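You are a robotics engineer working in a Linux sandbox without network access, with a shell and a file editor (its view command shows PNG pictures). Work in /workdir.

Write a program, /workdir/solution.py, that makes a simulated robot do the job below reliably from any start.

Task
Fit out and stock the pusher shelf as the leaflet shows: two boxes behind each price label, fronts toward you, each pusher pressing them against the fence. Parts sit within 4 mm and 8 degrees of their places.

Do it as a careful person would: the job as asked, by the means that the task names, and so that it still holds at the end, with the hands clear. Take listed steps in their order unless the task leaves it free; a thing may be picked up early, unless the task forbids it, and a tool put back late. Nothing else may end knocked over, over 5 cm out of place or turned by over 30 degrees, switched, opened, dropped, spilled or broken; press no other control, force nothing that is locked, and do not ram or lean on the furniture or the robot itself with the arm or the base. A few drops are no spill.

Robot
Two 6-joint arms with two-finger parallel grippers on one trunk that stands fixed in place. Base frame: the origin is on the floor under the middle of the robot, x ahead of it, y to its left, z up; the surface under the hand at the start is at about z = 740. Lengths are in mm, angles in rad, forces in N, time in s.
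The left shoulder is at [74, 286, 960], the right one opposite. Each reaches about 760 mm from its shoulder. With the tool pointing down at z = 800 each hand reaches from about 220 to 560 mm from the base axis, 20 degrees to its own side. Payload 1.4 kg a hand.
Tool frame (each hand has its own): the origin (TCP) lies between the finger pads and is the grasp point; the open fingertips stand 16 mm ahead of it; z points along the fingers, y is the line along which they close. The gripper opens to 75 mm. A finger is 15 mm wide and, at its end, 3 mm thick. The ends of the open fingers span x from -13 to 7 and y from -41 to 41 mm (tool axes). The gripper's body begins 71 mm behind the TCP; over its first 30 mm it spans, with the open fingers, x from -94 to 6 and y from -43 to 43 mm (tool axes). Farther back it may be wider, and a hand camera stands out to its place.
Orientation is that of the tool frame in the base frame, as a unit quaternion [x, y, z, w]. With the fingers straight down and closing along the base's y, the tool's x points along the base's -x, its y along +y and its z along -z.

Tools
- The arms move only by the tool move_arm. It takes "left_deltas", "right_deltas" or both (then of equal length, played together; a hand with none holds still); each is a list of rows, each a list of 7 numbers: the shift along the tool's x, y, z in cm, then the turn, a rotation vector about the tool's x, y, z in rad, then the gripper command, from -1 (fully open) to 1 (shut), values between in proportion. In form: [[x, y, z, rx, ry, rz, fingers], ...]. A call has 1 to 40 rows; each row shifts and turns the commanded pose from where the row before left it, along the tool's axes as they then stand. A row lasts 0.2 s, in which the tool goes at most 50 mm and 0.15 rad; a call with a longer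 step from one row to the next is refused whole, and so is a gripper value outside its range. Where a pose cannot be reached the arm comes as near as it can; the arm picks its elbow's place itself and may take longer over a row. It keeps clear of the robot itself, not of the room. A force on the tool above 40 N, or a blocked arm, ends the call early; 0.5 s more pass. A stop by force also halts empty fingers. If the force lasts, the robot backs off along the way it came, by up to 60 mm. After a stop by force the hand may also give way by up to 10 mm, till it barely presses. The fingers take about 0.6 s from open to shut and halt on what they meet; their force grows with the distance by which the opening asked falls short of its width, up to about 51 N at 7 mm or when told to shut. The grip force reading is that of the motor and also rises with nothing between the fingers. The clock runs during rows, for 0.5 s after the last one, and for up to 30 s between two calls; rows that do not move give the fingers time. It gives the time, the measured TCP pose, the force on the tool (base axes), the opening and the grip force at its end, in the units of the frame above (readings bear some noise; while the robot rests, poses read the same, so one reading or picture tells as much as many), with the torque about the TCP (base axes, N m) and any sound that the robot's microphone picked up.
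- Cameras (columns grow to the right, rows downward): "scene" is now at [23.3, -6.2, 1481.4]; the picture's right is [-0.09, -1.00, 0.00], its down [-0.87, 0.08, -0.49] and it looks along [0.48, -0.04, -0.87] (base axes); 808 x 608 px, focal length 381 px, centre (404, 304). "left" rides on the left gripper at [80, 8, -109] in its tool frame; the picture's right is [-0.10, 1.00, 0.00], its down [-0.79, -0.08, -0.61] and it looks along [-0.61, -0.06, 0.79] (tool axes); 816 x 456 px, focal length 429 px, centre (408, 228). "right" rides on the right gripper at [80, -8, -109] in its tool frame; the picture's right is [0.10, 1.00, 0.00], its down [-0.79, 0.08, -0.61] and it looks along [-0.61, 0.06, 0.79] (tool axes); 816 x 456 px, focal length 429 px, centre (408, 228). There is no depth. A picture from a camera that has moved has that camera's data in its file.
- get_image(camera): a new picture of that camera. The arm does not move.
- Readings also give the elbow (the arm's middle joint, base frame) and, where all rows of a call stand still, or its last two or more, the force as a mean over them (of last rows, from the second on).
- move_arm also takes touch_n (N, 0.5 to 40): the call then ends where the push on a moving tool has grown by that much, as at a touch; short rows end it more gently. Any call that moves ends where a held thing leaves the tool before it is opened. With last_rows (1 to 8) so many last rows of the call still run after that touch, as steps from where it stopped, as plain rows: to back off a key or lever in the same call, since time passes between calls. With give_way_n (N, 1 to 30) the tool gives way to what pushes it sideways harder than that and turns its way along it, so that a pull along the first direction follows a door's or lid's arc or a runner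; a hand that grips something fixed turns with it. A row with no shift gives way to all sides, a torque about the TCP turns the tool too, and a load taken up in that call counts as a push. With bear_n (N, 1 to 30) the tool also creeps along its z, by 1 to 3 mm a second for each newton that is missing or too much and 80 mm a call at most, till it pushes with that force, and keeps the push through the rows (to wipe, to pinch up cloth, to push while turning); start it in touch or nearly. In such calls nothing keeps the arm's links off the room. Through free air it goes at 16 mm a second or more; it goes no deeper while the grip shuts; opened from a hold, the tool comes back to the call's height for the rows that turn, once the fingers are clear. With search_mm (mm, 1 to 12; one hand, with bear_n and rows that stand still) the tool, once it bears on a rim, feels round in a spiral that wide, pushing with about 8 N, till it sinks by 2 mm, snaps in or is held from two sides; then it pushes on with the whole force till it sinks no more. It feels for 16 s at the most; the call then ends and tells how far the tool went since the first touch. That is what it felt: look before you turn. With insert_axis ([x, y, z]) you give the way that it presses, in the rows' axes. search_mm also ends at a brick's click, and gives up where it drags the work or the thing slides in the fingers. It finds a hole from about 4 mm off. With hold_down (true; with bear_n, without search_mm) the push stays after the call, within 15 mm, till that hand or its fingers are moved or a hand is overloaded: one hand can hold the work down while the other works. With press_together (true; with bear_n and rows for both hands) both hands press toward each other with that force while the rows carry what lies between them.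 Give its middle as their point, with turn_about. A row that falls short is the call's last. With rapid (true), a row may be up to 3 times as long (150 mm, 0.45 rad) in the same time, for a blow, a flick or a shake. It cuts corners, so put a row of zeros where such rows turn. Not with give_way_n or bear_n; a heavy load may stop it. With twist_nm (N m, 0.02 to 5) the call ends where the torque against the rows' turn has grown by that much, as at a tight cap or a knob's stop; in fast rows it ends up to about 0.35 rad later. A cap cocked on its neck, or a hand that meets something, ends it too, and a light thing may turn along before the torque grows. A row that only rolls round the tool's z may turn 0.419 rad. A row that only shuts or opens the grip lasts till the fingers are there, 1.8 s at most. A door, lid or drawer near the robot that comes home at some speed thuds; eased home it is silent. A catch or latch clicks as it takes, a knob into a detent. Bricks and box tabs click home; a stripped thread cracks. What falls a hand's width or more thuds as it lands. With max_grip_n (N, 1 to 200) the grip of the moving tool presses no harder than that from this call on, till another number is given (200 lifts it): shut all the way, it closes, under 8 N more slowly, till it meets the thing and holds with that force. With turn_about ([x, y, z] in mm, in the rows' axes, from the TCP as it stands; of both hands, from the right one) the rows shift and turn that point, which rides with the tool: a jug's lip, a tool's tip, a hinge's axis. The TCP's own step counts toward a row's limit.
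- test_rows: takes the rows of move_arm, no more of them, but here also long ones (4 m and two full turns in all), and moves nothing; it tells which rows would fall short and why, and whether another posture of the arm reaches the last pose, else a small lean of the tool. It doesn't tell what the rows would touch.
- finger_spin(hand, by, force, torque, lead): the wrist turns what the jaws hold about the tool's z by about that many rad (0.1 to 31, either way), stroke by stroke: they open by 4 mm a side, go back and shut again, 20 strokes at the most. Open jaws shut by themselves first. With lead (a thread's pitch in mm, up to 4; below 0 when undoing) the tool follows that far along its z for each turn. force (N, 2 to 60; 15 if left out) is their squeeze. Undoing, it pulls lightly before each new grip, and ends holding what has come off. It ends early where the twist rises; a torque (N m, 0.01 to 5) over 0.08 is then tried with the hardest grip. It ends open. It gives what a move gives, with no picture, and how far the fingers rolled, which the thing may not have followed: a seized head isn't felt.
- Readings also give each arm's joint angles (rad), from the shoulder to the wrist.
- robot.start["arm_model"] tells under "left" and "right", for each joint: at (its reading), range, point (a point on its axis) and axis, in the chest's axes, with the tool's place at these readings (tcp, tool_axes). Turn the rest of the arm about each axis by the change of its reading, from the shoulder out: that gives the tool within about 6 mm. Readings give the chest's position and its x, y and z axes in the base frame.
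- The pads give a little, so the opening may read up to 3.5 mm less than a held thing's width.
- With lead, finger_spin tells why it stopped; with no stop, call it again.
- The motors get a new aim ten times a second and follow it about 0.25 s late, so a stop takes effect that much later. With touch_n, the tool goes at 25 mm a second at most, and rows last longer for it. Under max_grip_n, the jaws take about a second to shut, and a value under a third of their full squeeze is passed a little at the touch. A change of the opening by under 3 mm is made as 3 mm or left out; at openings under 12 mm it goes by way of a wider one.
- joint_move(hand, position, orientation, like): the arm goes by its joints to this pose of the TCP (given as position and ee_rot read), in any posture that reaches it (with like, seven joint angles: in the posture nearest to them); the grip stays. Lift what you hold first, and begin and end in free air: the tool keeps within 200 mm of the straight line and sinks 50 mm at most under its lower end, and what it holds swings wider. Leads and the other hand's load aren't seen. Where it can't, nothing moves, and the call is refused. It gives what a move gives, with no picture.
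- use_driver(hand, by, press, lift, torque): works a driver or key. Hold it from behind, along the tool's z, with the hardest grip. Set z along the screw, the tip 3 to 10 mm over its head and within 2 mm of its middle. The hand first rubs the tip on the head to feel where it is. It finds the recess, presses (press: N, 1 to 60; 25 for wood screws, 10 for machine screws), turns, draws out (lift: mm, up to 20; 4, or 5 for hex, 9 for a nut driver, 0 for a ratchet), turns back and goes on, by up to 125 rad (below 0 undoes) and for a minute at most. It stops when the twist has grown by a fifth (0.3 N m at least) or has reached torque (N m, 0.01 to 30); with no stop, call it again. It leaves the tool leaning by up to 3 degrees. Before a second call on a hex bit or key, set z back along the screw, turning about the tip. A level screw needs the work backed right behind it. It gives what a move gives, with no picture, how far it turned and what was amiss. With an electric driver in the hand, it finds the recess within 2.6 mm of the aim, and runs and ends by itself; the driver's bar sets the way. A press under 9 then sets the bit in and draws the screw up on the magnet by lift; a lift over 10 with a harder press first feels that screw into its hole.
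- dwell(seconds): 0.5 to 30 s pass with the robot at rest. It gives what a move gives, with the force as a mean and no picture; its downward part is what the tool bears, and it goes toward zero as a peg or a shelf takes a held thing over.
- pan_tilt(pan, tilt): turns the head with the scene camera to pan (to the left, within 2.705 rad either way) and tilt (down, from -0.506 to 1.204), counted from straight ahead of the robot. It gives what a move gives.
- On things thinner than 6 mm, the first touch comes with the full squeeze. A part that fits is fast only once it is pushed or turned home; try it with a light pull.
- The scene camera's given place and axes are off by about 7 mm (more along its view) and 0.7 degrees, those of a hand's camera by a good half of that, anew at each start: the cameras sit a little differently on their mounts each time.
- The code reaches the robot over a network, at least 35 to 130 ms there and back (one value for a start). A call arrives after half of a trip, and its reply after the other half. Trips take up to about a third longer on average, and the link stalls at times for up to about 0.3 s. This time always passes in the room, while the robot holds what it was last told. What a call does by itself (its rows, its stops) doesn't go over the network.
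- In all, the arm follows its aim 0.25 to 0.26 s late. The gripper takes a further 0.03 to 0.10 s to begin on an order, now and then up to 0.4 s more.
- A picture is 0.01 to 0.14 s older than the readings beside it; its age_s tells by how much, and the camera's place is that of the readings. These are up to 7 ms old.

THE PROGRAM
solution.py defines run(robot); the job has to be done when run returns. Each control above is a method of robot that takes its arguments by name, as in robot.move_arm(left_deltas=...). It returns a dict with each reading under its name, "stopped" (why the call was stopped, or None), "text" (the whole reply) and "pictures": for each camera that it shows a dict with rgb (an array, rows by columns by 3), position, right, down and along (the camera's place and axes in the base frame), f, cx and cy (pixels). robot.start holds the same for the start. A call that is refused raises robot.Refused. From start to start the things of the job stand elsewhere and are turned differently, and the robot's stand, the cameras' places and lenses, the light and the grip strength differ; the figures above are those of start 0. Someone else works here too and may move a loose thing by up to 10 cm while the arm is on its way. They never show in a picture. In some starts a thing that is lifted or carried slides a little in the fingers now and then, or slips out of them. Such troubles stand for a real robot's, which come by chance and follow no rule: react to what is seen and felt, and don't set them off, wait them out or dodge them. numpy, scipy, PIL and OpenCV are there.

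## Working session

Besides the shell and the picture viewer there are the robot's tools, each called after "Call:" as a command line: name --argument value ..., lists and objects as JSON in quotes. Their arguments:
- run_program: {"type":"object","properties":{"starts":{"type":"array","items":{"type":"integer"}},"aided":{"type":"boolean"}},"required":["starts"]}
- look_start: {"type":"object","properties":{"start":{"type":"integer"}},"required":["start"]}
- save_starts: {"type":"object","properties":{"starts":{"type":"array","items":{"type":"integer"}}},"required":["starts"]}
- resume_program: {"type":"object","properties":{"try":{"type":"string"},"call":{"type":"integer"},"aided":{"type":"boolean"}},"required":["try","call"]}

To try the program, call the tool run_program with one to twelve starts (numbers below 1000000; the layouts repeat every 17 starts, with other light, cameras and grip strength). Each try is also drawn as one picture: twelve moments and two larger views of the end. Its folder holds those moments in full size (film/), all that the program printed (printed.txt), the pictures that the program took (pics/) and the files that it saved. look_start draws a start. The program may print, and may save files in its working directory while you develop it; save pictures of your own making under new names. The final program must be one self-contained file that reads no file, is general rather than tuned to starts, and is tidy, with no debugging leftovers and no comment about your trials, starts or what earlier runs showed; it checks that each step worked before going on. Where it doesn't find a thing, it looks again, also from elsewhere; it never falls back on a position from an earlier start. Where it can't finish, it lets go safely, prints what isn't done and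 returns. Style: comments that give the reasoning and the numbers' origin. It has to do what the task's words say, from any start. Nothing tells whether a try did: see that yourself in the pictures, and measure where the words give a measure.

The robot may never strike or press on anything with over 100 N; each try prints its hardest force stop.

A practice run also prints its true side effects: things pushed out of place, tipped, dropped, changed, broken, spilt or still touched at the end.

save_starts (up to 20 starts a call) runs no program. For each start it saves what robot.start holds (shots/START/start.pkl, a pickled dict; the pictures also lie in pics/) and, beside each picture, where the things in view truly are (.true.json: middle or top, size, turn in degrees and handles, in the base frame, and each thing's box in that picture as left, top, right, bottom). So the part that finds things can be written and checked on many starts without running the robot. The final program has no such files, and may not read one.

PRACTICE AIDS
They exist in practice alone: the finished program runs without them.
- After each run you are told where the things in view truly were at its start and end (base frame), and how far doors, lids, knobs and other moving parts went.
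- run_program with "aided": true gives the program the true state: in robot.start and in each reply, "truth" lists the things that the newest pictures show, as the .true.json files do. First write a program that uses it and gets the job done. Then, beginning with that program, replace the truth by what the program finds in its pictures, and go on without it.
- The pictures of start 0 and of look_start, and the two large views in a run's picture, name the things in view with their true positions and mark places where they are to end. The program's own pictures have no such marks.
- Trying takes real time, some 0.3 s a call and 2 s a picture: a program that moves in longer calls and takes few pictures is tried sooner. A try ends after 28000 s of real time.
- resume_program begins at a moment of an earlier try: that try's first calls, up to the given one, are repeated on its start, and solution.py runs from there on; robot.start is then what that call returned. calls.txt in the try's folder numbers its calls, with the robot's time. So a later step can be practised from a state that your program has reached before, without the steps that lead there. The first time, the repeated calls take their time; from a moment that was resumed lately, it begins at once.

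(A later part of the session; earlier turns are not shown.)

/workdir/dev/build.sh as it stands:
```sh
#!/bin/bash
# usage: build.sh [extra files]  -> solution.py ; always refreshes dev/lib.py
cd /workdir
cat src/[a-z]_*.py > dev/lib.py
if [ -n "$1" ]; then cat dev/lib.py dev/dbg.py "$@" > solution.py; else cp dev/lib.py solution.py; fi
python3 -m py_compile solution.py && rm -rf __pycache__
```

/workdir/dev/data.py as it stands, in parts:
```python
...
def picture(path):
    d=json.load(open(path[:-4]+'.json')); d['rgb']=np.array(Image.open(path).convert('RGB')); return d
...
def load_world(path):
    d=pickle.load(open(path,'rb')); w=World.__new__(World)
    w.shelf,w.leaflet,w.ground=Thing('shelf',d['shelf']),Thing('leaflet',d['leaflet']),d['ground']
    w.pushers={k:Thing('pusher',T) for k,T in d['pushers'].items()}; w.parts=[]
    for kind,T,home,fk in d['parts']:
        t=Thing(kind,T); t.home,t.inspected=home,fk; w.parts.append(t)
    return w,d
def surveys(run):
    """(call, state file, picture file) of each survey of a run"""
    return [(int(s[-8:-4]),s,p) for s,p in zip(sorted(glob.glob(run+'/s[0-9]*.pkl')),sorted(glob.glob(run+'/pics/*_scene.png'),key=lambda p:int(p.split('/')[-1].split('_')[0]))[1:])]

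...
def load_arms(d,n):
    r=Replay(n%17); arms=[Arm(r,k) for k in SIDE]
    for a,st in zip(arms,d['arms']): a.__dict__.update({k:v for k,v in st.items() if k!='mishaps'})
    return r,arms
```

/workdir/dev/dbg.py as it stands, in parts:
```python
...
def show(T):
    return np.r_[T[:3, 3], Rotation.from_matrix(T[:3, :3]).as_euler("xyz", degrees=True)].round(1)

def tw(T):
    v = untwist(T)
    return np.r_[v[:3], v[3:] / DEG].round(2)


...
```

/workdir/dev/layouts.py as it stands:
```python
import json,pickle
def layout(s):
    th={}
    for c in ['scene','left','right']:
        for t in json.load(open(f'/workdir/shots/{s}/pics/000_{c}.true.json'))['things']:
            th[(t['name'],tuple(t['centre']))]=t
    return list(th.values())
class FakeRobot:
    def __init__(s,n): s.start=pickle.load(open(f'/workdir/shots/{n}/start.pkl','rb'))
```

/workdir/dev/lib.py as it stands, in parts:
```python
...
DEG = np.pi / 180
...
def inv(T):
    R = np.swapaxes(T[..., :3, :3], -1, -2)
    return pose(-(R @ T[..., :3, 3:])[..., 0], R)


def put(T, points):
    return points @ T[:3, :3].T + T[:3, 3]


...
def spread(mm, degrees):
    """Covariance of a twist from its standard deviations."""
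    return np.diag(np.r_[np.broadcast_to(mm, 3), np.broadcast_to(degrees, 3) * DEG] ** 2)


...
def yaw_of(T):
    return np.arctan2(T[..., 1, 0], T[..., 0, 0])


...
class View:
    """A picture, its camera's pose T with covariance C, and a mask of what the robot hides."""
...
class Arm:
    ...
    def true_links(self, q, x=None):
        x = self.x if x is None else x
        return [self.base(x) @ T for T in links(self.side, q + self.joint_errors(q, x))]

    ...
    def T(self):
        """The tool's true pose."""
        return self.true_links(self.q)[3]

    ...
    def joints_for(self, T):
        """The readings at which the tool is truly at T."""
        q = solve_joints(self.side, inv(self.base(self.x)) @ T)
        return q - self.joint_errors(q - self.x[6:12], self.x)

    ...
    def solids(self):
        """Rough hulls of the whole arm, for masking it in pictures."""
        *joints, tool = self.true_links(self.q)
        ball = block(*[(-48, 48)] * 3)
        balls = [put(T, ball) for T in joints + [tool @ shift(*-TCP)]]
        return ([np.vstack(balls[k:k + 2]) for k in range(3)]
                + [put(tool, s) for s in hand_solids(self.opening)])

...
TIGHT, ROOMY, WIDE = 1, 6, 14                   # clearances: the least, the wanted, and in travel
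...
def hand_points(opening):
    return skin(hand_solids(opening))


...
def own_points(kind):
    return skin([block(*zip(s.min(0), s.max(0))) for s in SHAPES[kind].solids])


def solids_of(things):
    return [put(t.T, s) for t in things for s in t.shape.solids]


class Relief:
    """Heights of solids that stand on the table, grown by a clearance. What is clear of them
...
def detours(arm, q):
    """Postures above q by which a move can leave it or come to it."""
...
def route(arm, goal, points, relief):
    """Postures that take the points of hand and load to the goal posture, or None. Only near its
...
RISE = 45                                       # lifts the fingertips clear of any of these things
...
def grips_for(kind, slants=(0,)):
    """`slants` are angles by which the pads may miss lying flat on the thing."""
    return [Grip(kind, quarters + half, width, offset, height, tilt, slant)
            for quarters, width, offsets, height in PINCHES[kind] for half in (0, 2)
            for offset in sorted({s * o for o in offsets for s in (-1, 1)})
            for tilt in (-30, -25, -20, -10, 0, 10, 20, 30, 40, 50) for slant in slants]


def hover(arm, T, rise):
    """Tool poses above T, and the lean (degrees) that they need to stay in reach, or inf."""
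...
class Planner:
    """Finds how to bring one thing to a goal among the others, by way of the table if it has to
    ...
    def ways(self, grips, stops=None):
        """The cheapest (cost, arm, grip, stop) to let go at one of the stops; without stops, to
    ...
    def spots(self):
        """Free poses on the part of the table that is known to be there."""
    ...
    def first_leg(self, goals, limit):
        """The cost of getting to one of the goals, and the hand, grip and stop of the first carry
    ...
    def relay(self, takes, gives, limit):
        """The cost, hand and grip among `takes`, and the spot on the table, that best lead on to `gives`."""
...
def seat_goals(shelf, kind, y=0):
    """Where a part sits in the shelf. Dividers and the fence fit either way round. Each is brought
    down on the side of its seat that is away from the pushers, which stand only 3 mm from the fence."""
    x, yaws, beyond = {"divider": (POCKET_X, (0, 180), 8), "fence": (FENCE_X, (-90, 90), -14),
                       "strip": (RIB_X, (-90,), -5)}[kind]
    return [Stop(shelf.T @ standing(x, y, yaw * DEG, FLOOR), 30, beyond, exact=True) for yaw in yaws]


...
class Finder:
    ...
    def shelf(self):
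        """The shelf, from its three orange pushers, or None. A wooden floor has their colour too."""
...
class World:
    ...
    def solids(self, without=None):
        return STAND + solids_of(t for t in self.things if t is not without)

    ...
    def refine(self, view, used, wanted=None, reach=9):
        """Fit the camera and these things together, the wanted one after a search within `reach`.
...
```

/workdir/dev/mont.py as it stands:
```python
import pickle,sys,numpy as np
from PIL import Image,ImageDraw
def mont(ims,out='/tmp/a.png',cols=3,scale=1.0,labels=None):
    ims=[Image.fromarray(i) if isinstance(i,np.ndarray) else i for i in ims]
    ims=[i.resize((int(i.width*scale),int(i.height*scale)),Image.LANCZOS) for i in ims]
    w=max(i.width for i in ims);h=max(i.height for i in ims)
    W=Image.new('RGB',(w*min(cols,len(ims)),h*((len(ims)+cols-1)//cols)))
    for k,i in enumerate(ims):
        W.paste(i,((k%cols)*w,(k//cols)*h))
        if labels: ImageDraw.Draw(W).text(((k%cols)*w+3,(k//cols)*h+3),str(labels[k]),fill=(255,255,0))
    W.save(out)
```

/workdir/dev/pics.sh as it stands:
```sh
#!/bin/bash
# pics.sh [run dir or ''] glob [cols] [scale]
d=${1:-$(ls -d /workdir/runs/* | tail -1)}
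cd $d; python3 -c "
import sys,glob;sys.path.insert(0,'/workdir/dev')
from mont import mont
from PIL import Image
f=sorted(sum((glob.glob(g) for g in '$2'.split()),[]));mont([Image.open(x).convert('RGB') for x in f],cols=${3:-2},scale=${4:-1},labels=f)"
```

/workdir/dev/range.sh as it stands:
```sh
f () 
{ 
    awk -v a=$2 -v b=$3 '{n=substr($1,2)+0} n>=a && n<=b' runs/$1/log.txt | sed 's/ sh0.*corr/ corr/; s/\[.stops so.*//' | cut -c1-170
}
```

```bash
cd /workdir; for r in 49 58; do grep "STEP price\|leg .* strip\|STEP lock the rose" runs/022_start$r/log.txt | cut -c1-170; cat runs/022_start$r/printed.txt | cut -c1-120 | uniq -c; done
```

```text
[335 541] STEP price strip
[335 541] leg right strip [ 264.4 -131.4  740.    -0.     0.    87.4] [  0.   0.  30. 180.   0. 180.] 0 relay [ 309.3 -143.4  740.     0.     0.   -67.5]
[389 618] STEP price strip
[389 618] leg right strip [ 264.6 -132.3  740.    -0.     0.    87. ] [  0.   0.  30. 180. -10. 180.] 0 relay [ 309.3 -143.4  740.     0.     0.   -67.5]
[441 687] STEP price strip
[441 687] leg right strip [ 264.5 -132.6  740.    -0.     0.    86.4] [ 15.   0.  30. 180.   0. 180.] 0 relay [ 309.3 -143.4  740.     0.     0.   -67.5]
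[479 740] STEP price strip
[485 748] STEP price strip
[485 748] leg right strip [ 264.9 -130.1  740.    -0.    -0.    86.2] [ 15.   0.  30. 180. -10. 180.] 0 relay [ 309.3 -103.4  740.     0.     0.   -67.5]
[516 796] STEP price strip
[522 804] STEP price strip
[522 804] leg right strip [ 264.8 -130.2  740.    -0.     0.    86. ] [-15.   0.  30. 180.   0. 180.] 0 relay [ 331.3 -183.4  740.     0.     0.   112.5]
[553 847] STEP price strip
[553 847] leg right strip [ 332.1 -181.1  740.    -0.    -0.   112.3] [-15.   0.  30. 180.  10.  -0.] 0 goal [362.5  40.  750.    0.   -0.  -90. ]
[595 906] STEP lock the rose pusher
      3 price strip: no clear way for the hand
      1 price strip: none is within reach
      1 price strip: no clear way for the hand
      1 price strip: none is within reach
      1 The shelf is fitted out and stocked.
      1 real 1613 cpu 397 calls 1040
[332 555] STEP price strip
[332 555] leg right strip [340.1 -37.  740.    0.   -0.   86.6] [  0.   0.  30. 180.   0. 180.] 0 relay [ 413.4 -177.2  740.     0.     0.   -67.5]
[363 600] STEP price strip
[364 600] STEP price strip
[365 600] STEP price strip
[366 600] STEP price strip
[367 600] STEP price strip
[368 600] STEP price strip
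[369 600] STEP price strip
[369 600] leg right strip [ 410.9 -178.7  740.     0.     0.   -68. ] [-15.   0.  30. 180.  10.  -0.] 0 goal [468.9 -13.1 750.    0.   -0.  -90.5]
[403 679] STEP lock the rose pusher
      6 price strip: none is within reach
      1 back tea box: the tea box did not find its way in
      3 back tea box: no place to set it down
      1 Not done: back tea box, release the rose pusher, release the tea pusher, release the plaster pusher
      1 real 1477 cpu 335 calls 856
```

```bash
cd /workdir; . dev/range.sh; f 022_start52 330 367; echo; f 022_start49 335 389; dev/pics.sh runs/022_start52 'o034*.jpg o035*.jpg o036*.jpg' 2 0.8
```

```text
[331 577]    at grip [ 0.1  -0.39 -0.4   0.03  0.07 -0.06] 1.0
[334 579]    bias opening 10.1
[339 590]    RESTING 1.0
[341 591]    slide [ 1.44 -2.35  0.52] 4.24 0.72
[341 591]   look l corr [-0.06  0.71 -0.26 -0.02  0.16  0.13] true-est [-1.1  1.8  0.1] dyaw -0.2 tilt 1 (est 0) w=10.1
[345 597] peck -5 0.0 [-5.07  2.48 11.11 -5.44  1.69 26.75]
[346 599] slid [ 2.65  2.08  9.74  2.36  4.36 23.42]
[347 601] down [ 8.48  6.12  6.12  8.38  5.   13.93]
[348 604] pushed [ 7.71  5.41  6.31  7.67  5.77 11.65]
[349 608] pushed [7.26 5.21 5.81 7.24 5.83 9.7 ]
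[355 617]   look l corr [-0.48  0.2   0.41 -0.09 -0.07 -0.05]  w=15.1
[355 617]    seating [0.34 0.24 0.32 0.19]
[358 620]   look l corr [-0.18  0.13  0.45 -0.01 -0.08 -0.08]  w=15.1
[358 620]    seating [0.43 0.21 0.23 0.16]
[361 625]   look l corr [ 0.34  0.    0.5  -0.   -0.05  0.02]  w=15.1
[361 625]    seating [0.3  0.22 0.22 0.2 ]
[367 634] TILTED {'name': 'price strip', 'centre': [423.0, 96.0, 745.0], 'size': [328.0, 11.0, 30.0], 'yaw': -90.0, 'tilt': 90, 'foot_top_z': [740.0, 751.0]}
[367 634]   OFF strip price strip true-est [  4.2 -41.3 -19. ] dyaw 0.1 tilt 90 (est 1)
[367 634] survey: pushers [np.float64(-0.0), np.float64(-0.0), np.float64(-0.0)] missing []
[367 634] STEP lock the rose pusher

[335 541] survey: pushers [np.float64(0.0), np.float64(0.0), np.float64(0.0)] missing []
[335 541] STEP price strip
[335 541] leg right strip [ 264.4 -131.4  740.    -0.     0.    87.4] [  0.   0.  30. 180.   0. 180.] 0 relay [ 309.3 -143.4  740.     0.     0.   -67.5]
[339 553]   look r corr [-0.34 -0.3   0.3  -0.03 -0.15  0.13] true-est [1.  0.3 0. ] dyaw -0.4 tilt 0 (est 0) w=37.1
[342 556]   look r corr [-0.3   0.19 -0.22 -0.08 -0.05 -0.12] true-est [1.  0.6 0. ] dyaw -0.5 tilt 0 (est 0) w=37.1
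[347 562]    at grip [-0.05  0.11  0.16 -0.1   0.11 -0.15] 0.66
[350 564]    bias opening 10.1
[356 570]    slide [-0.72  1.18  0.04] 1.48 0.93
[356 570]   look r corr [ 0.3  -0.36 -0.   -0.02 -0.    0.04] true-est [ 0.3 -0.5 -0.3] dyaw -0.5 tilt 0 (est 0) w=10.1
[366 585]   OFF strip None true-est [-1.1  5.7  0. ] dyaw -0.1 tilt 0 (est 0)
[366 585]   OFF rose None true-est [0. 8. 0.] dyaw 0.7 tilt 0 (est 0)
[366 585]   OFF rose None true-est [-0.3  6.8  0. ] dyaw -0.0 tilt 0 (est 0)
[366 585]   OFF tea None true-est [3.3 8.9 0. ] dyaw -0.5 tilt 0 (est 0)
[366 585]   OFF tea None true-est [1.2 7.2 0. ] dyaw 0.3 tilt 0 (est 0)
[366 585]   OFF plaster None true-est [7.  3.5 0. ] dyaw 0.5 tilt 0 (est 0)
[366 585]   OFF plaster None true-est [-3.4  8.5  0. ] dyaw 1.3 tilt 0 (est 0)
[366 585] survey: pushers [np.float64(0.0), np.float64(0.0), np.float64(0.0)] missing []
[369 592]   look l corr [ 0.31  0.14 -0.84 -0.01  0.06 -0.06] true-est [ 0.4 -0.1  0. ] dyaw 0.2 tilt 0 (est 0) w=13.3
[372 597]   look l pl0.71/105 pl0.68/119 corr [ 0.41 -0.28 -1.12  0.07  0.15  0.05] true-est [ 1.1 -1.2  0. ] dyaw 0.4 tilt 0 (est 0) w=13.3
[375 600]   look l corr [ 0.04  0.41 -0.52  0.02  0.13  0.02] true-est [0.5 0.  0. ] dyaw 0.8 tilt 0 (est 0) w=13.3
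[378 603]   look l ro0.62/135 te0.48/115 te0.88/32 pl0.77/47 pl0.65/115 corr [ 0.05 -0.75  0.08  0.11 -0.06  0.01] true-est [ 1.4 -1.8  0. ] dyaw 0.0 tilt 0 (est 0) w=13.
[381 608]   look l corr [-0.23 -0.23  0.42 -0.09 -0.07 -0.13] true-est [0.1 0.3 0. ] dyaw 0.4 tilt 0 (est 0) w=13.3
[384 611]   look l corr [-0.36  0.05 -0.3  -0.08  0.03 -0.06] true-est [-0.2  0.6  0. ] dyaw -0.3 tilt 0 (est 0) w=13.3
[389 618]   look r corr [ 0.11 -0.66 -0.45  0.11 -0.02  0.09] true-est [-0.2  0.1  0. ] dyaw 0.1 tilt 0 (est 0) w=14.3
[389 618] STEP price strip
[389 618] leg right strip [ 264.6 -132.3  740.    -0.     0.    87. ] [  0.   0.  30. 180. -10. 180.] 0 relay [ 309.3 -143.4  740.     0.     0.   -67.5]
```

View /tmp/a.png

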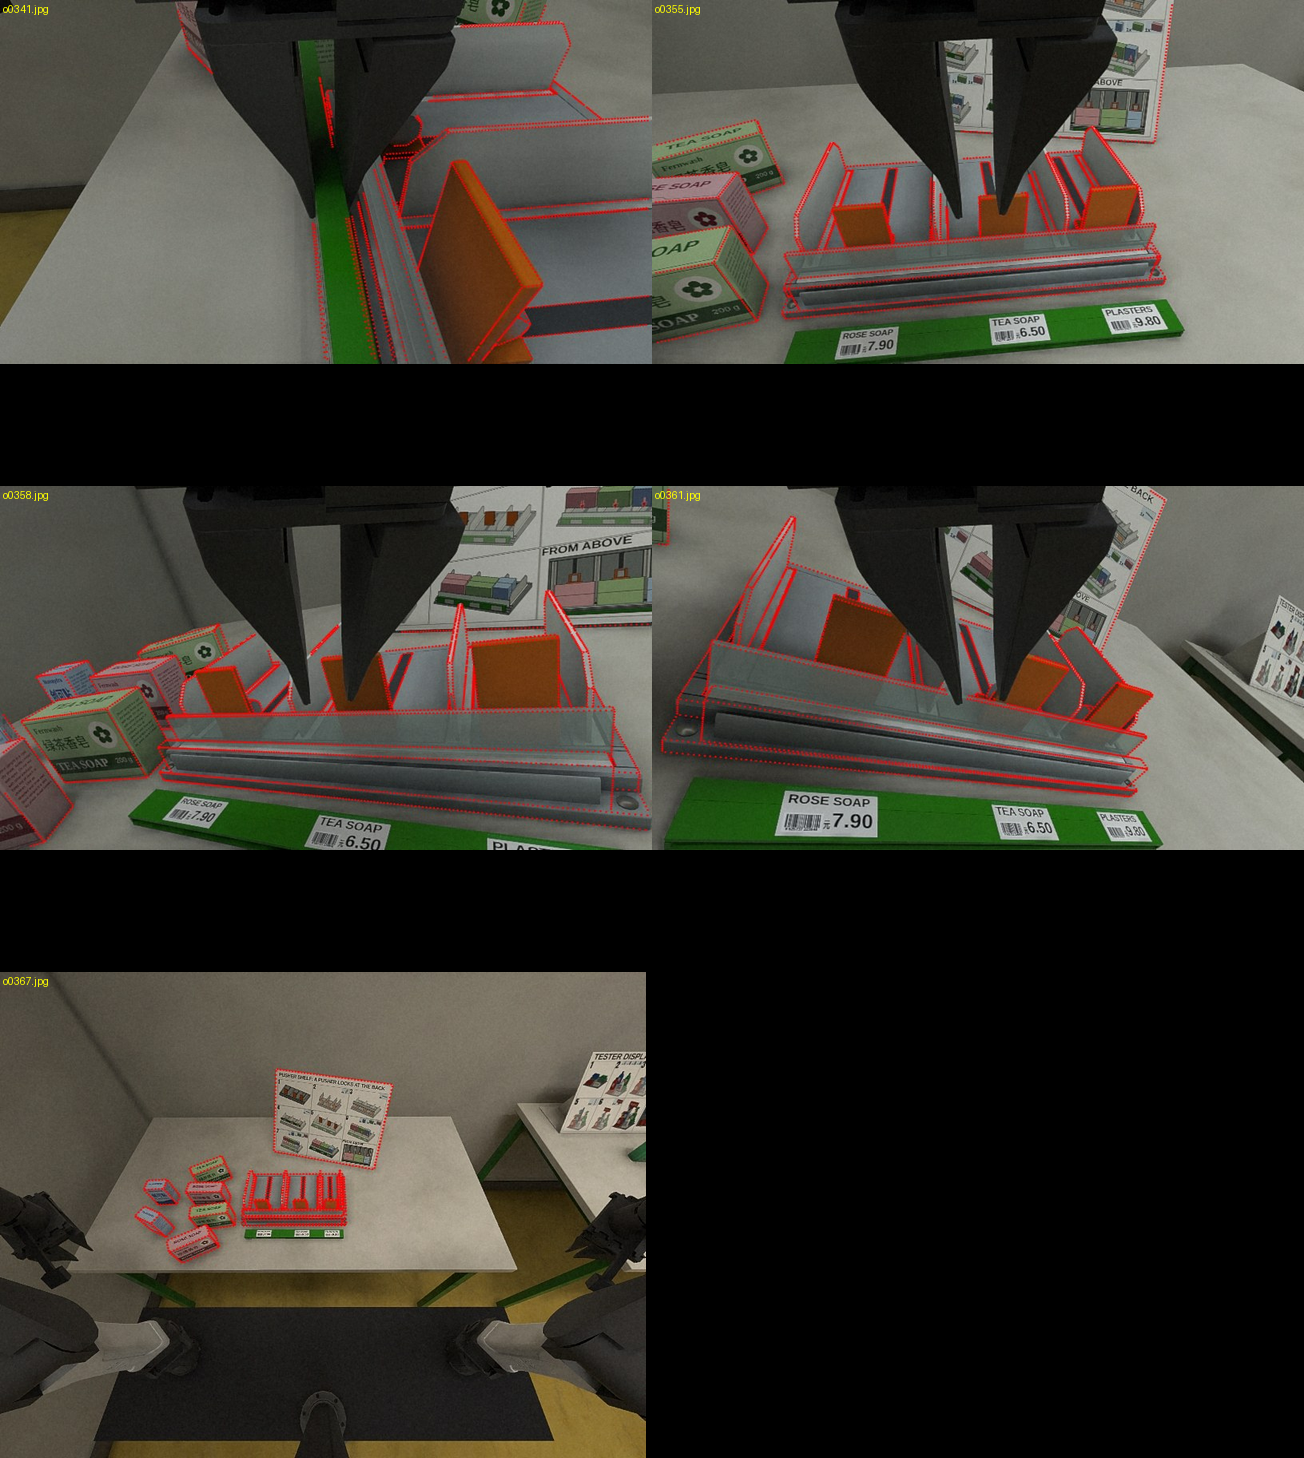

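```bash
cd /workdir; cat dev/ins.py; python3 dev/ins.py strip 02 | cut -c1-200 | tail -40
```

```text
import sys,glob,re
for f in sorted(sum((glob.glob(f'/workdir/runs/{p}*/log.txt') for p in sys.argv[2:]),[])):
    cur=None; rows=[]
    for l in open(f):
        t=l.split('] ',1)[1] if '] ' in l else l
        num=lambda s:[float(x) for x in re.findall(r'-?\d+\.?\d*',s)]
        if t.startswith('STEP'): step=t[5:].strip()
        if t.startswith('leg') and 'goal' in t:
            g=num(re.findall(r'\[[^\]]*\]',t)[1]); cur=dict(kind=t.split()[2],s=f"{f.split('/')[-2][-2:]} {l.split()[0][1:]:>4} {step[:9]:9} {t.split()[1][0]} t{g[4]:3.0f}",p=[],r='',e=''); rows.append(cur)
        if not cur: continue
        if 'look' in t and 'true-est' in t and not cur['p']: cur['e']=str(num(t.split('true-est')[1])[:3])
        if t.startswith('peck'): cur['p'].append(num(t)[2:])
        for k in('slid ','down','pushed','levelled'):
            if t.startswith(k):
                v=num(t); cur['r']+=f" {k[0]}({v[0]:.0f} {v[1]:.0f} {v[2]:.0f}/{v[5]:.0f})"
        if 'seating' in t: cur['r']+=' seat'+('OK' if num(t)[0]==max(num(t)) else 'NO')
        if t.startswith('survey'): cur=None
    for c in rows:
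        if c['kind'] in sys.argv[1].split(',') and c['p']:
            v=c['p'][-1]; print(c['s'],c['e'],len(c['p']),f"p({v[0]:.0f} {v[1]:.0f} {v[2]:.0f}/{v[5]:.0f})",c['r'])
35  542 price str l t 10 [-1.8, -0.2, -1.7] 1 p(-6 1 6/21)  s(4 -0 11/23) d(3 0 3/2) seatOK
36  225 price str l t 10 [-0.0, -0.7, 0.3] 1 p(-4 1 6/22)  s(2 1 12/23) d(2 0 4/-0) p(2 -0 2/-2) seatOK
37  322 price str r t 10 [-1.4, 0.1, -0.2] 2 p(-3 -1 5/21)  s(1 -2 9/18) d(1 -2 6/1) p(1 -2 4/-0) p(1 -2 2/-1) seatOK
38  234 price str r t 10 [-1.1, -0.1, 0.3] 1 p(-3 0 6/25)  s(0 -1 12/21) d(0 -0 5/1) p(0 -1 3/-0) seatOK
40  190 price str r t 10 [-1.3, -0.5, 0.4] 1 p(-5 1 6/23)  s(1 0 10/22) d(1 0 7/-0) p(2 -1 3/-1) seatOK
43  438 price str l t 10 [-1.2, -0.6, 0.5] 1 p(-6 1 5/20)  s(4 -0 4/15) d(3 -0 1/-1) seatOK
44  311 price str r t 10 [0.8, -0.1, 0.6] 2 p(-4 0 7/23)  s(3 -0 3/14) d(3 -0 3/0) seatOK
45  382 price str l t 10 [-0.4, 0.3, -1.9] 1 p(-3 0 7/23)  s(3 -0 4/15) d(3 -0 4/6) p(3 -1 0/-1) seatOK
46  429 price str r t 10 [-0.8, -0.1, 0.3] 2 p(-4 0 6/23)  s(1 -1 4/14) d(1 -1 4/2) p(1 -1 4/1) p(1 -1 1/-1) seatOK
48  384 price str l t 10 [-2.9, 2.0, 0.8] 1 p(-6 -1 3/18)  s(6 -2 4/18)
48  434 price str l t 10 [-2.1, 0.8, 1.1] 3 p(-5 -1 6/23)  s(5 -2 4/17) d(6 -2 1/1) seatOK
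52  427 price str l t 10 [-2.3, 1.3, -0.3] 3 p(-3 -1 4/23)  s(5 -2 6/17) d(5 -2 1/2) seatOK
58  660 price str r t 10 [-1.6, -2.4, -0.2] 2 p(-4 2 4/20)  s(2 2 3/14) d(2 1 4/2) p(2 -0 1/-1) seatOK
42  316 price str r t 10 [-0.5, 1.5, 0.6] 1 p(-5 0 8/25)  s(1 -1 5/15) d(1 -1 2/-1) seatOK
45  417 price str l t 10 [1.7, 0.9, 0.3] 2 p(-4 -2 6/24)  s(2 -2 4/14) d(2 -2 2/-0) seatOK
49  553 price str r t 10 [0.8, 1.7, -0.1] 2 p(-3 -2 7/23)  s(3 -2 5/15) d(2 -2 2/0) seatOK
50  332 price str r t 10 [0.2, -1.5, -0.3] 1 p(-4 3 6/24)  s(2 1 4/16) d(2 2 2/-0) seatOK
52  320 price str l t 10 [-1.1, 1.8, 0.1] 1 p(-5 2 11/27)  s(3 2 10/23) d(8 6 6/14) p(8 5 6/12) p(7 5 6/10) seatOK seatOK seatOK
54  400 price str r t 10 [1.6, 0.7, 0.4] 2 p(-4 -1 5/24)  s(4 -1 5/18) d(4 -2 4/-0) p(4 -2 1/-1) seatOK
56  397 price str l t 10 [1.6, -0.5, 0.1] 2 p(-5 1 6/24)  s(3 0 4/12) d(2 -0 2/0) seatOK
58  369 price str r t 10 [0.7, -0.9, -0.1] 1 p(-3 1 3/21)  s(3 0 3/16) d(3 0 2/1) seatOK
```

```bash
cd /workdir; dev/build.sh dev/log.py; cat > /tmp/t1.py <<'E'
exec(open('/workdir/dev/data.py').read())
import time
for run,call in (('022_start58',364),('022_start49',479)):
    run='/workdir/runs/'+run
    c,s,p=[x for x in surveys(run) if x[0]<=call][-1]
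    w,d=load_world(s); r,arms=load_arms(d,int(run.split('start')[1]))
    t=[t for t in w.parts if t.kind=='strip'][0]; print(c,show(t.T))
    P=Planner(arms,t,w.solids(without=t),w.ground); goals=seat_goals(w.shelf,'strip')
    G=grips_for('strip'); takes,gives=P.ways(G),P.ways(G,goals)
    f=lambda ws:[(round(x[0],1),x[1].name[0],round(x[2].T[0,3]),x[2].tilt,round(yaw_of(x[2].T)/DEG)) for x in ws[:8]]
    print(len(takes),f(takes)); print(len(gives),f(gives)); print(len(P.spots()), w.ground.round())
    t0=time.time(); print(P.relay(takes,gives,np.inf),time.time()-t0)
E
OMP_NUM_THREADS=1 python3 /tmp/t1.py
```

```text
364 [ 411.2 -178.2  740.     0.     0.   -68. ]
233 [(np.float64(0.2), 'r', 0, 0, 0), (np.float64(0.3), 'r', 0, 0, 180), (np.float64(0.3), 'r', 0, -10, 0), (np.float64(0.3), 'r', -15, 0, 0), (np.float64(0.3), 'r', 0, -10, 180), (np.float64(0.4), 'r', 15, 0, 180), (np.float64(0.4), 'r', 15, 0, 0), (np.float64(0.4), 'r', 0, 10, 0)]
0 []
96 [[ 325. -201.]
 [ 390. -378.]
 [ 457. -497.]
 [ 457. -497.]
 [ 607. -433.]
 [ 652. -338.]
 [ 763.  338.]
 [ 763.  338.]
 [ 611.  445.]
 [ 571.  449.]
 [ 388.  442.]
 [ 333.  317.]]Traceback (most recent call last):
  File "/tmp/t1.py", line 12, in <module>
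    t0=time.time(); print(P.relay(takes,gives,np.inf),time.time()-t0)
                          ~~~~~~~^^^^^^^^^^^^^^^^^^^^
  File "<string>", line 1100, in relay
    return _nx.concatenate(arrs, 1, dtype=dtype, casting=casting)
           ~~~~~~~~~~~~~~~^^^^^^^^^^^^^^^^^^^^^^^^^^^^^^^^^^^^^^^
ValueError: need at least one array to concatenate
```

```bash
cd /workdir; cat > /tmp/t1.py <<'E'
exec(open('/workdir/dev/data.py').read())
import time
for run,call in (('022_start58',364),('022_start58',369),('022_start49',479),('022_start49',335)):
    run='/workdir/runs/'+run
    c,s,p=[x for x in surveys(run) if x[0]<=call][-1]
    w,d=load_world(s); r,arms=load_arms(d,int(run.split('start')[1]))
    t=[t for t in w.parts if t.kind=='strip'][0]; print(c,show(t.T))
    for u in w.parts:
        if u.home: print('  ',u.home,show(inv(w.shelf.T)@u.T))
    P=Planner(arms,t,w.solids(without=t),w.ground); goals=seat_goals(w.shelf,'strip')
    G=grips_for('strip'); takes,gives=P.ways(G),P.ways(G,goals)
    f=lambda ws:[(float(round(x[0],1)),x[1].name[0],round(x[2].T[0,3]),x[2].tilt,round(yaw_of(x[2].T)/DEG)) for x in ws[:8]]
    print(len(gives),f(gives)); print(len(P.spots()))
    g=[g for g in G if g.tilt==10 and abs(g.T[0,3]+15)<1 and abs(yaw_of(g.T))<1][0]
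    for u in w.things:
        if u is not t:
            gap=Relief(solids_of([u])).gap(goals[0].T@g.T,hand_points(round(g.release)))
            if gap<15: print('   gap',u.kind,u.home,gap)
E
OMP_NUM_THREADS=1 python3 /tmp/t1.py
```

```text
364 [ 411.2 -178.2  740.     0.     0.   -68. ]
   divider 1 [ 73.  162.6   9.9   0.1   0.1   0.1]
   divider 2 [  74.3   35.6   10.5    1.8   -0.2 -179.9]
   divider 3 [ 73.6 -89.5  10.3  -0.2   0.2  -0.1]
   divider 4 [  73.4 -163.1    9.6   -0.1   -0.2  179.8]
   fence [-19.9   0.9  10.3   1.3   0.1 -89.8]
0 []
96
   gap shelf None 2.2961321531569183
   gap pusher None 12.29484200820093
   gap pusher None 10.081762303816276
   gap fence fence -0.4124800635241854
369 [ 410.9 -178.7  740.     0.     0.   -68. ]
   divider 1 [ 72.9 162.3   9.8   0.1   0.2  -0. ]
   divider 2 [  74.3   35.5   10.5    1.7   -0.2 -179.8]
   divider 3 [ 73.7 -89.9  10.4  -0.4   0.2  -0.2]
   divider 4 [  73.3 -163.3    9.5   -0.1   -0.2  179.7]
   fence [-20.2   0.1  10.    0.6   0.1 -89.8]
3 [(2.6, 'r', -15, 10, 0), (3.2, 'r', -30, 10, 0), (5.1, 'r', 75, 10, 0)]
96
   gap shelf None 2.2961321531569183
   gap pusher None 12.29484200820093
   gap pusher None 10.081762303816276
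   gap fence fence 4.813574351642046
476 [ 265.  -130.4  740.    -0.    -0.    86.2]
   divider 1 [  73.   163.5    9.9   -0.2   -0.3 -179.6]
   divider 2 [73.7 37.8 10.   0.9  0.4  0.1]
   divider 3 [ 73.3 -89.6   9.4   0.2  -0.3 179.8]
   divider 4 [  72.6 -162.9    9.8    0.2    0.3   -0.1]
   fence [-18.9  -1.   11.3   0.6  -0.1 -90. ]
12 [(2.4, 'l', -15, 10, 180), (2.5, 'r', -15, 10, 0), (2.7, 'l', -30, 10, 180), (2.9, 'r', -30, 10, 0), (3.3, 'l', -45, 10, 180), (3.6, 'r', -45, 10, 0), (4.1, 'l', -60, 10, 180), (4.1, 'r', 60, 10, 0)]
138
   gap shelf None 2.2961322089608984
   gap pusher None 12.29484207156463
   gap fence fence 3.5381837842455752
335 [ 264.4 -131.4  740.    -0.     0.    87.4]
   divider 1 [  73.8  163.8   10.     0.5   -0.1 -179.7]
   divider 2 [74.1 37.6 10.8  0.1 -0.1  0. ]
   divider 3 [ 72.9 -89.5  10.    0.2  -0.2 179.8]
   divider 4 [  73.9 -163.6    9.2    0.2    0.1   -0.2]
   fence [-18.6  -0.   10.4   0.3   0.  -90. ]
11 [(2.4, 'l', -15, 10, 180), (2.5, 'r', -15, 10, 0), (2.7, 'l', -30, 10, 180), (2.9, 'r', -30, 10, 0), (3.3, 'l', -45, 10, 180), (3.6, 'r', -45, 10, 0), (4.1, 'l', -60, 10, 180), (4.1, 'r', 60, 10, 0)]
138
   gap shelf None 2.2961322089608984
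   gap pusher None 12.29484207156463
   gap fence fence 4.520971870183075
```

```bash
cd /workdir; cat > /tmp/t2.py <<'E'
exec(open('/workdir/dev/data.py').read())
run='/workdir/runs/022_start49'
c,s,p=[x for x in surveys(run) if x[0]<=335][-1]
w,d=load_world(s); r,arms=load_arms(d,49)
t=[t for t in w.parts if t.kind=='strip'][0]
for u in w.things: print(u.kind,u.home,show(u.T)[[0,1,5]])
P=Planner(arms,t,w.solids(without=t),w.ground); goals=seat_goals(w.shelf,'strip')
cost,arm,grip,stop=P.first_leg(goals,np.inf); print(cost,show(stop.T))
A=hover(arm,t.T@grip.T,RISE)[0]; B=hover(arm,stop.T@grip.T,RISE)[0]
arm.q=arm.joints_for(A); q=arm.joints_for(B); print(arm.q,q)
arm.held=t; arm.grip=inv(grip.T); pts=np.vstack([hand_points(10),put(arm.grip,own_points('strip'))]); rel=Relief(w.solids(without=t))
print(route(arm,q,pts,rel))
for a in detours(arm,arm.q):
    qq=arm.q+(a-arm.q)*np.linspace(0,1,8)[:,None]; T=arm.true_links(qq)[3]; print(show(T[-1]),rel.gap(T,pts).round(),rel.gap(T,pts,WIDE).round())
for a in detours(arm,q):
    qq=q+(a-q)*np.linspace(0,1,8)[:,None]; T=arm.true_links(qq)[3]; print(show(T[-1]),rel.gap(T,pts).round(),rel.gap(T,pts,WIDE).round())
a,b=detours(arm,arm.q)[3],detours(arm,q)[3]
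qq=a+(b-a)*np.linspace(0,1,12)[:,None]; T=arm.true_links(qq)[3]; print(rel.gap(T,pts).round(),rel.gap(T,pts,WIDE).round()); print([show(x@arm.grip)[[0,1,2,5]] for x in T])
E
OMP_NUM_THREADS=1 python3 /tmp/t2.py
```

```text
shelf None [403.7  40.    0. ]
leaflet None [753.7  -7.3 -84.2]
pusher None [396. 140.   0.]
pusher None [396.  14.   0.]
pusher None [396.1 -86.    0. ]
divider divider 1 [ 477.4  203.8 -179.7]
divider divider 2 [477.8  77.6   0.1]
divider divider 3 [476.6 -49.5 179.8]
divider divider 4 [ 477.6 -123.5   -0.2]
fence fence [385.1  40.  -89.9]
strip None [ 264.4 -131.4   87.4]
rose None [470.1 332.6 -84.6]
rose None [243.7 223.7 -91.9]
tea None [555.5 321.5 -66.9]
tea None [373.4 311.6 102.9]
plaster None [318.9 466.2 158.8]
plaster None [ 480.6  497.1 -101.7]
9.217009859677892 [ 309.3 -143.4  740.     0.     0.   -67.5]
[ 0.77  0.38  2.09  0.76  1.57 -0.72] [0.41 0.37 2.1  0.76 1.57 1.62]
None
[ 264.3 -131.4  815.   180.    -0.   -92.6] [45. 45. 45. 45. 45. 45. 45. 45.] [45. 45. 45. 45. 45. 45. 45. 45.]
[ 264.  -131.5  855.1  180.    -0.   -92.6] [45. 51. 56. 62. 68. 73. 79. 85.] [45. 51. 56. 62. 68. 73. 79. 85.]
[ 263.7 -131.6  905.1  180.    -0.   -92.6] [ 45.  57.  70.  83.  96. 109. 122. 135.] [ 45.  57.  70.  83.  96. 109. 122. 135.]
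[ 263.2 -131.7  975.2  180.    -0.   -92.6] [ 45.  66.  88. 111. 134. 157. 181. 205.] [ 45.  66.  88. 111. 134. 157. 181. 205.]
[ 281.1 -115.1  870.7 -172.1    8.1  -92. ] [45. 49. 54. 58. 63. 67. 72. 77.] [45. 49. 54. 58. 63. 67. 72. 77.]
[ 290.4 -105.9  945.  -161.7   18.1  -89.6] [ 45.  55.  65.  76.  88. 100. 112. 125.] [ 45.  55.  65.  76.  88. 100. 112. 125.]
[ 309.3 -143.4  815.  -180.     0.   112.5] [45. 45. 45. 45. 45. 45. 45. 45.] [45. 45. 45. 45. 45. 45. 45. 45.]
[ 309.  -143.4  855.1 -180.     0.   112.5] [45. 51. 56. 62. 68. 73. 79. 85.] [45. 51. 56. 62. 68. 73. 79. 85.]
[ 308.6 -143.5  905.1 -180.     0.   112.5] [ 45.  57.  70.  83.  96. 109. 122. 135.] [ 45.  57.  70.  83.  96. 109. 122. 135.]
[ 308.  -143.5  975.1 -180.     0.   112.5] [ 45.  66.  88. 111. 134. 158. 181. 205.] [ 45.  66.  88. 111. 134. 158. 181. 205.]
[ 330.2 -134.4  876.4  168.7   -0.1  112.5] [ 45.  53.  62.  70.  79.  88.  97. 106.] [45. 53. 62. 70. 79. 88. 89. 98.]
[ 340.  -130.   957.5  154.5   -0.2  112.6] [ 45.  64.  83. 103. 124. 139. 161. 183.] [ 45.  64.  83.  96. 114. 122. 142. 161.]
[205. 205. 205.  50.  50.  50.  50.  50.  50.  50. 205. 205.] [205. 205.  50. -55. -55.  50.  50.  50.  50.  50. 205. 205.]
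[array([ 263.2, -131.7,  945.2,   87.4]), array([ 259.4, -137.7,  945.2,   73.3]), array([ 256.2, -141.4,  945.2,   59.2]), array([ 254. , -143. ,  945.2,   45.1]), array([ 253.4, -143. ,  945.2,   31.1]), array([ 254.7, -141.8,  945.2,   17. ]), array([ 258.3, -140. ,  945.2,    2.9]), array([ 264.2, -138.2,  945.2,  -11.2]), array([ 272.4, -137.1,  945.2,  -25.3]), array([ 282.7, -137.3,  945.2,  -39.3]), array([ 294.7, -139.3,  945.2,  -53.4]), array([ 308. , -143.5,  945.1,  -67.5])]
```

```bash
cd /workdir; . dev/range.sh; grep "leg .* tea" runs/022_start58/log.txt | cut -c1-170; f 022_start58 795 860 | grep -v RESTING; python3 dev/ins.py rose,tea,plaster 022 | cut -c1-150
```

```text
[575 937] leg left tea [452.2 273.3 740.    0.   -0.  -80.9] [-15.   0.  66. 180.  30. 180.] 0 goal [516.4 -39.5 762.    0.   -0.  -90.5]
[746 1172] leg left tea [ 714.7  295.5  740.     0.    -0.  -117.9] [ 30.    0.   74.2 180.  -30.  180. ] 15 relay [ 391.4  182.8  740.     0.     0.  -112.5]
[781 1222] leg right tea [ 391.6  182.6  740.     0.     0.  -112.6] [ 15.  -0.  66. 180.  40.  -0.] 0 goal [586.1 -40.2 763.8   5.   -0.  -90.5]
[796 1243]    at grip [-0.32  0.13 -0.58  0.02  0.1  -0.07] 0.81
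[799 1247]    bias opening 41.8
[807 1257]    slide [-0.29  1.56  4.94] 8.52 0.85
[807 1257]   look r corr [-0.65 -0.23  0.08  0.01 -0.11 -0.12] true-est [ 6.  -1.4  2.8] dyaw 0.3 tilt 6 (est 6) w=41.8
[811 1261]    slide [-5.29 -1.17 28.45] 35.86 0.74
[811 1261]   look r pu0.65/39 pu0.67/41 di0.75/25 pl0.64/20 ro0.59/33 te0.31/103 corr [-0.27 -0.05  0.24  0.   -0.11 -0.15] true-est [ 3.2 -1.2  1. ] dyaw 0.4 tilt 20 (es
[817 1269]    slide [-9.54 -2.06 36.05] 13.18 0.72
[817 1269]   look r ro0.49/36 te0.34/83 pl0.40/44 corr [-0.    0.18 -0.04 -0.03 -0.03  0.03] true-est [ 5.5 -0.2 -3.2] dyaw 0.2 tilt 7 (est 7) w=41.8
[822 1276]    slide [ 9.82 -8.52 39.71] 26.61 0.09
[822 1276]   look r pl0.70/22 ro0.24/27 corr [0. 0. 0. 0. 0. 0.] true-est [15.5  2.4  2.4] dyaw -3.9 tilt 16 (est 13) w=41.8
[822 1276] peck -8 0 [-10.03  20.09  70.66  -8.48  17.97  89.29]
[829 1287]    slide [ 11.74  -0.77 -34.34] 92.47 0.07
[829 1287]   look r pl0.30/19 ro0.15/26 corr [0. 0. 0. 0. 0. 0.] true-est [17.3  4.6  1.5] dyaw -6.3 tilt 20 (est 14) w=41.8
[829 1287] peck -13 0 [-12.35  22.36  69.7  -10.95  21.22  87.66]
[836 1297]    slide [2.94 2.48 7.09] 47.16 0.11
[836 1297]   look r pl0.08/34 ro0.12/19 corr [0. 0. 0. 0. 0. 0.] true-est [18.8  5.6  3. ] dyaw -5.6 tilt 21 (est 13) w=41.8
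[836 1297] peck -18 0 [-16.05  18.61  67.28 -14.67  19.04  85.25]
[843 1307]    slide [ 14.47   3.32 -26.02] 86.52 0.12
[843 1307]   look r pl0.32/28 corr [0. 0. 0. 0. 0. 0.] true-est [20.7  5.6  2.4] dyaw -5.9 tilt 21 (est 13) w=41.8
[843 1307] peck -23 0 [-19.6   17.76  66.22 -18.28  19.58  83.81]
45  504 front pla l t 40 [-5.3, 0.3, 1.4] 1 p(-7 0 44/59)  l(1 2 41/41) d(-2 1 1/1)
45  607 front ros l t  0 [1.1, 1.7, 1.7] 1 p(-6 -1 38/55)  l(2 -1 39/39) d(-0 1 -1/-1)
45  654 front tea l t 20 [-6.6, 1.7, -0.4] 1 p(-7 -0 42/59)  l(0 2 40/41) d(-2 -0 -1/-0)
45  733 back plas r t-30 [-1.7, -1.0, 0.9] 1 p(-9 3 42/57)  l(3 4 41/41) d(0 -1 -1/-1)
45  781 back rose l t-10 [-1.2, -2.2, -0.4] 1 p(-7 -3 39/55)  l(2 2 42/42) d(-0 2 -1/-1)
45  831 back tea  l t 30 [-4.5, 1.0, 2.5] 3 p(-19 4 44/61)  l(-4 4 59/41)
45  915 back tea  l t 30 [-15.3, 0.1, 8.5] 4 p(-24 13 53/70) 
45 1012 back tea  l t 30 [-7.5, 1.2, 0.6] 1 p(-9 11 46/63)  l(0 9 41/43) d(-2 -6 -1/-0)
49  677 front pla r t 10 [1.0, -0.5, 0.7] 1 p(-6 -0 42/57)  l(4 -0 39/39) d(-0 0 -0/0)
49  723 front ros l t  0 [-1.1, -2.1, 1.5] 1 p(-9 1 41/58)  l(3 1 38/39) d(1 0 -2/-2)
49  767 front tea l t  0 [-0.7, -3.1, 0.8] 1 p(-8 0 43/60)  l(2 1 38/39) d(-0 1 -1/-2)
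49  841 back plas r t 10 [3.3, 0.1, 0.9] 1 p(-9 3 46/62)  l(4 -0 38/38) d(-0 -0 -0/-1)
49  889 back rose l t  0 [2.3, -1.5, 0.7] 1 p(-8 1 44/61)  l(3 2 40/40) d(-0 2 -1/-1)
49  935 back tea  l t 10 [-3.0, -2.2, 0.8] 1 p(-6 -2 39/55)  l(1 1 40/40) d(1 2 -0/-0)
50  453 front pla r t  0 [0.4, -1.2, 1.0] 1 p(-9 -0 42/57)  l(1 1 40/40) d(-1 1 -0/0)
50  509 front ros l t  0 [-1.3, 1.3, -0.5] 1 p(-9 1 43/59)  l(3 0 40/40) d(-0 0 -0/-0)
50  553 front tea l t 30 [-9.4, 3.3, 1.4] 1 p(-10 3 42/59)  l(0 5 39/41) d(-3 -0 0/1)
50  637 back plas r t-20 [-1.8, -0.5, 0.5] 1 p(-8 -0 41/56)  l(3 2 43/43) d(0 3 -1/-1)
50  685 back rose l t-10 [-2.4, 0.6, -1.0] 1 p(-9 7 41/58)  l(2 9 45/46) d(0 1 -0/-1)
52  444 front pla r t 30 [-0.5, -1.2, 1.0] 1 p(-8 -1 40/54)  l(3 1 40/40) d(-0 -0 -1/-1)
52  493 front ros l t  0 [-1.5, 1.2, 1.5] 1 p(-8 -1 42/58)  l(4 1 38/38) d(-0 1 -1/-1)
52  540 front tea l t 10 [-1.0, 1.6, 0.5] 1 p(-8 -0 45/61)  l(2 1 38/38) d(-1 1 -1/-1)
52  623 back plas r t-30 [0.5, -1.7, 0.9] 1 p(-9 5 48/63)  l(2 3 39/39) d(-2 1 -1/-1)
52  670 back rose l t  0 [-1.2, 2.0, 1.0] 1 p(-9 3 42/58)  l(2 4 42/43) d(-1 0 -2/-2)
52  756 back tea  l t-10 [-0.4, 1.2, 1.4] 1 p(-8 7 42/58)  l(1 10 40/40) d(0 1 2/2)
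54  529 front pla r t  0 [1.8, -0.0, 0.7] 1 p(-8 2 47/62)  l(3 1 40/39) d(0 0 -1/-1)
54  576 front ros l t  0 [1.2, -1.2, 1.0] 1 p(-8 2 46/63)  l(2 1 38/38) d(-0 1 -1/-1)
54  621 front tea l t 20 [-4.0, -1.9, 8.8] 1 p(-8 4 44/60)  l(11 3 47/37) d(-14 31 35/43)
54  690 front tea l t 30 [1.4, -1.1, 0.1] 1 p(-9 1 45/61)  l(2 1 38/38) d(-1 1 -1/-1)
54  767 back plas r t-10 [0.2, 0.0, 1.1] 1 p(-7 1 42/56)  l(3 1 41/41) d(1 4 -0/-0)
54  821 back rose l t-20 [-1.3, -0.1, 2.3] 1 p(-8 0 41/58)  l(3 -0 40/40)
54  883 back rose l t-10 [-2.2, 0.1, 1.8] 1 p(-8 1 42/58)  l(2 1 40/40)
54  946 back rose l t-30 [-2.2, 0.1, 2.8] 1 p(-8 -1 39/56)  l(3 1 40/40) d(3 16 23/26)
54 1012 back rose l t-20 [-3.5, -0.6, 2.4] 1 p(-9 -1 40/57)  l(4 0 41/40)
56  515 front pla r t 10 [3.6, 1.3, 0.0] 1 p(-6 -0 39/53)  l(3 1 39/39) d(-0 0 -0/-0)
56  561 front ros l t  0 [1.6, -1.2, 0.1] 1 p(-9 1 44/61)  l(3 1 39/39) d(-1 2 -2/-1)
56  607 front tea l t 20 [-6.8, -1.5, 1.5] 1 p(-8 1 43/59)  l(1 2 40/40) d(-2 -1 2/2)
56  698 back plas r t-25 [-1.5, 1.9, 0.5] 1 p(-7 -1 42/57)  l(2 0 38/38) d(-0 3 2/3)
56  743 back rose l t  0 [2.8, -1.6, 0.8] 1 p(-9 5 48/65)  l(4 5 39/39) d(-0 -0 -0/-0)
56  824 back tea  l t-10 [-1.0, -1.8, 2.4] 1 p(-9 9 42/58)  l(3 7 37/37) d(-0 -1 -2/-2)
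58  482 front pla r t 10 [-1.3, -1.1, 0.5] 1 p(-7 0 40/55)  l(2 1 40/40) d(-0 1 -1/-1)
58  527 front ros l t 10 [0.8, -1.1, 1.0] 1 p(-8 -1 38/55)  l(2 -0 39/39) d(-1 2 -1/-1)
58  575 front tea l t 30 [-1.6, -1.2, 1.4] 1 p(-8 -1 42/58)  l(2 0 40/40) d(-0 -1 -1/-1)
58  650 back plas r t-20 [0.5, -0.6, -0.1] 1 p(-9 -1 40/55)  l(3 -4 34/34) d(0 2 -1/-1)
58  699 back rose l t-10 [-1.7, 1.1, 0.7] 1 p(-9 5 45/61)  l(2 4 41/42) d(-2 1 -1/-0)
58  781 back tea  r t 40 [15.5, 2.4, 2.4] 4 p(-20 18 66/84) 
```

```bash
cd /workdir; for f in runs/0[12]*/log.txt; do awk -v f=$(basename $(dirname $f)) '/ leg /{leg=$0} /bias|at grip/{b=$1} /left the tool/{split(leg,a," "); print f, a[4],a[5], "gripped at",b, "lost at",$1,$7,$8}' $f; done; grep -l "slipped" runs/*/printed.txt; grep -h "not where it was" runs/02*/printed.txt | sort | uniq -c
```

```text
019_start21 right strip gripped at [238 lost at [239 4 (right
022_start45 left rose gripped at [596 lost at [598 4 (left
022_start54 left rose gripped at [1028 lost at [1058 5 (left
runs/022_start45/printed.txt
runs/022_start54/printed.txt
      4 back rose box: the rose is not where it was
      2 back tea box: the tea is not where it was
      7 divider 1: the divider is not where it was
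      1 front rose box: the rose is not where it was
```

```bash
cd /workdir; cat dev/ed.py; grep -h " slide " runs/022_start{42,49,50,52,56}/log.txt | awk '{print $NF}' | sort -n | head -8 | tr '\n' ' '; cat > /tmp/t3.py <<'E'
exec(open('/workdir/dev/data.py').read())
for run in ('022_start42','022_start49'):
    run='/workdir/runs/'+run; T=None
    S=surveys(run)
    for k,(c,s,p) in enumerate(S):
        w,d=load_world(s); view=View(picture(p))
        if k==0: leaflet=w.leaflet.T
        w.leaflet.T=leaflet
        if T is not None: view.T=T
        view.C=spread(2,0.2) if k else view.C
        f=w.refine(view,[t for t in w.things if t.home or t.kind in('shelf','leaflet','pusher')] if k>5 else w.things); T=view.T; leaflet=w.leaflet.T
        print(c,tw(inv(view.given)@view.T),np.round(f[w.shelf],2),np.round(f[w.leaflet][0],2),show(leaflet)[[0,1,5]])
E
OMP_NUM_THREADS=1 python3 /tmp/t3.py | awk 'NR%2==1'
```

```text
def sub(p,old,new,count=1):
    p='/workdir/src/'+p; s=open(p).read(); assert s.count(old)>=1,(p,old[:60]); open(p,'w').write(s.replace(old,new,count))
def between(p,a,b,new):
    p='/workdir/src/'+p; s=open(p).read(); i=s.index(a); j=s.index(b,i) if b else len(s); open(p,'w').write(s[:i]+new+s[j:])
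0.16 0.41 0.65 0.67 0.68 0.68 0.7 0.71 6 [ 3.53 -2.52  6.59 -0.19 -0.17 -0.06] [  0.63 389.  ] 0.66 [ 825.1 -122.  -104.2]
128 [ 3.06 -2.47  7.   -0.54 -0.13 -0.04] [  0.7 381. ] 0.58 [ 816.  -119.6 -105.6]
207 [ 3.21 -3.97  6.97 -0.64 -0.14 -0.02] [  0.68 364.  ] 0.69 [ 811.  -118.3 -104.3]
308 [ 3.03 -5.37 10.12 -0.77 -0.12 -0.03] [  0.71 284.  ] 0.72 [ 806.  -114.5 -103.7]
366 [ 2.86 -6.75 11.59 -0.9  -0.11 -0.04] [  0.72 193.  ] 0.82 [ 803.7 -113.5 -103.7]
411 [ 2.88 -7.94 11.9  -0.96 -0.1  -0.06] [  0.7 190. ] 0.82 [ 803.7 -113.5 -103.6]
478 [ 2.77 -8.63 11.5  -1.02 -0.1  -0.05] [  0.72 188.  ] 0.83 [ 803.2 -113.4 -103.6]
544 [ 2.7  -9.3  11.31 -1.07 -0.1  -0.04] [  0.72 188.  ] 0.83 [ 802.9 -113.5 -103.6]
611 [ 2.78 -9.87 11.08 -1.11 -0.1  -0.03] [  0.72 186.  ] 0.83 [ 802.8 -113.5 -103.6]
6 [ 6.16 -5.99  5.28 -0.59 -0.49  0.15] [  0.78 545.  ] 0.69 [768.   -5.7 -84.6]
129 [ 7.79 -7.32  5.96 -0.69 -0.61  0.22] [  0.78 552.  ] 0.84 [766.7  -6.3 -84.7]
217 [ 8.54 -8.2   5.75 -0.75 -0.67  0.2 ] [  0.76 502.  ] 0.85 [766.5  -6.1 -84.7]
295 [ 8.53 -8.21  6.47 -0.75 -0.68  0.17] [  0.74 472.  ] 0.86 [766.1  -5.8 -84.7]
366 [ 8.4  -7.64  6.93 -0.71 -0.67  0.17] [  0.74 396.  ] 0.86 [766.   -5.7 -84.7]
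476 [ 8.59 -7.28  7.03 -0.69 -0.69  0.16] [  0.74 397.  ] 0.86 [766.1  -5.6 -84.7]
513 [ 8.75 -6.85  7.2  -0.66 -0.71  0.16] [  0.74 397.  ] 0.86 [766.1  -5.5 -84.7]
553 [ 8.84 -6.42  7.19 -0.63 -0.71  0.19] [  0.74 391.  ] 0.86 [766.3  -5.6 -84.7]
610 [ 8.84 -5.45  7.46 -0.6  -0.7   0.09] [  0.72 256.  ] 0.86 [765.5  -5.4 -84.6]
646 [ 9.   -4.63  7.68 -0.55 -0.72  0.09] [  0.73 258.  ] 0.86 [765.4  -5.3 -84.6]
723 [ 9.07 -4.24  7.75 -0.52 -0.71  0.1 ] [  0.73 230.  ] 0.86 [765.5  -5.5 -84.6]
812 [ 8.53 -4.47  7.97 -0.51 -0.68  0.19] [  0.73 182.  ] 0.86 [766.   -5.8 -84.7]
889 [ 7.9  -4.68  7.82 -0.53 -0.62  0.18] [  0.7 172. ] 0.86 [766.1  -6.1 -84.7]
981 [ 7.36 -4.62  7.87 -0.52 -0.57  0.17] [  0.7 139. ] 0.86 [766.2  -6.4 -84.6]
1014 [ 6.87 -5.01  7.56 -0.54 -0.52  0.15] [  0.71 164.  ] 0.86 [766.4  -6.6 -84.6]
```

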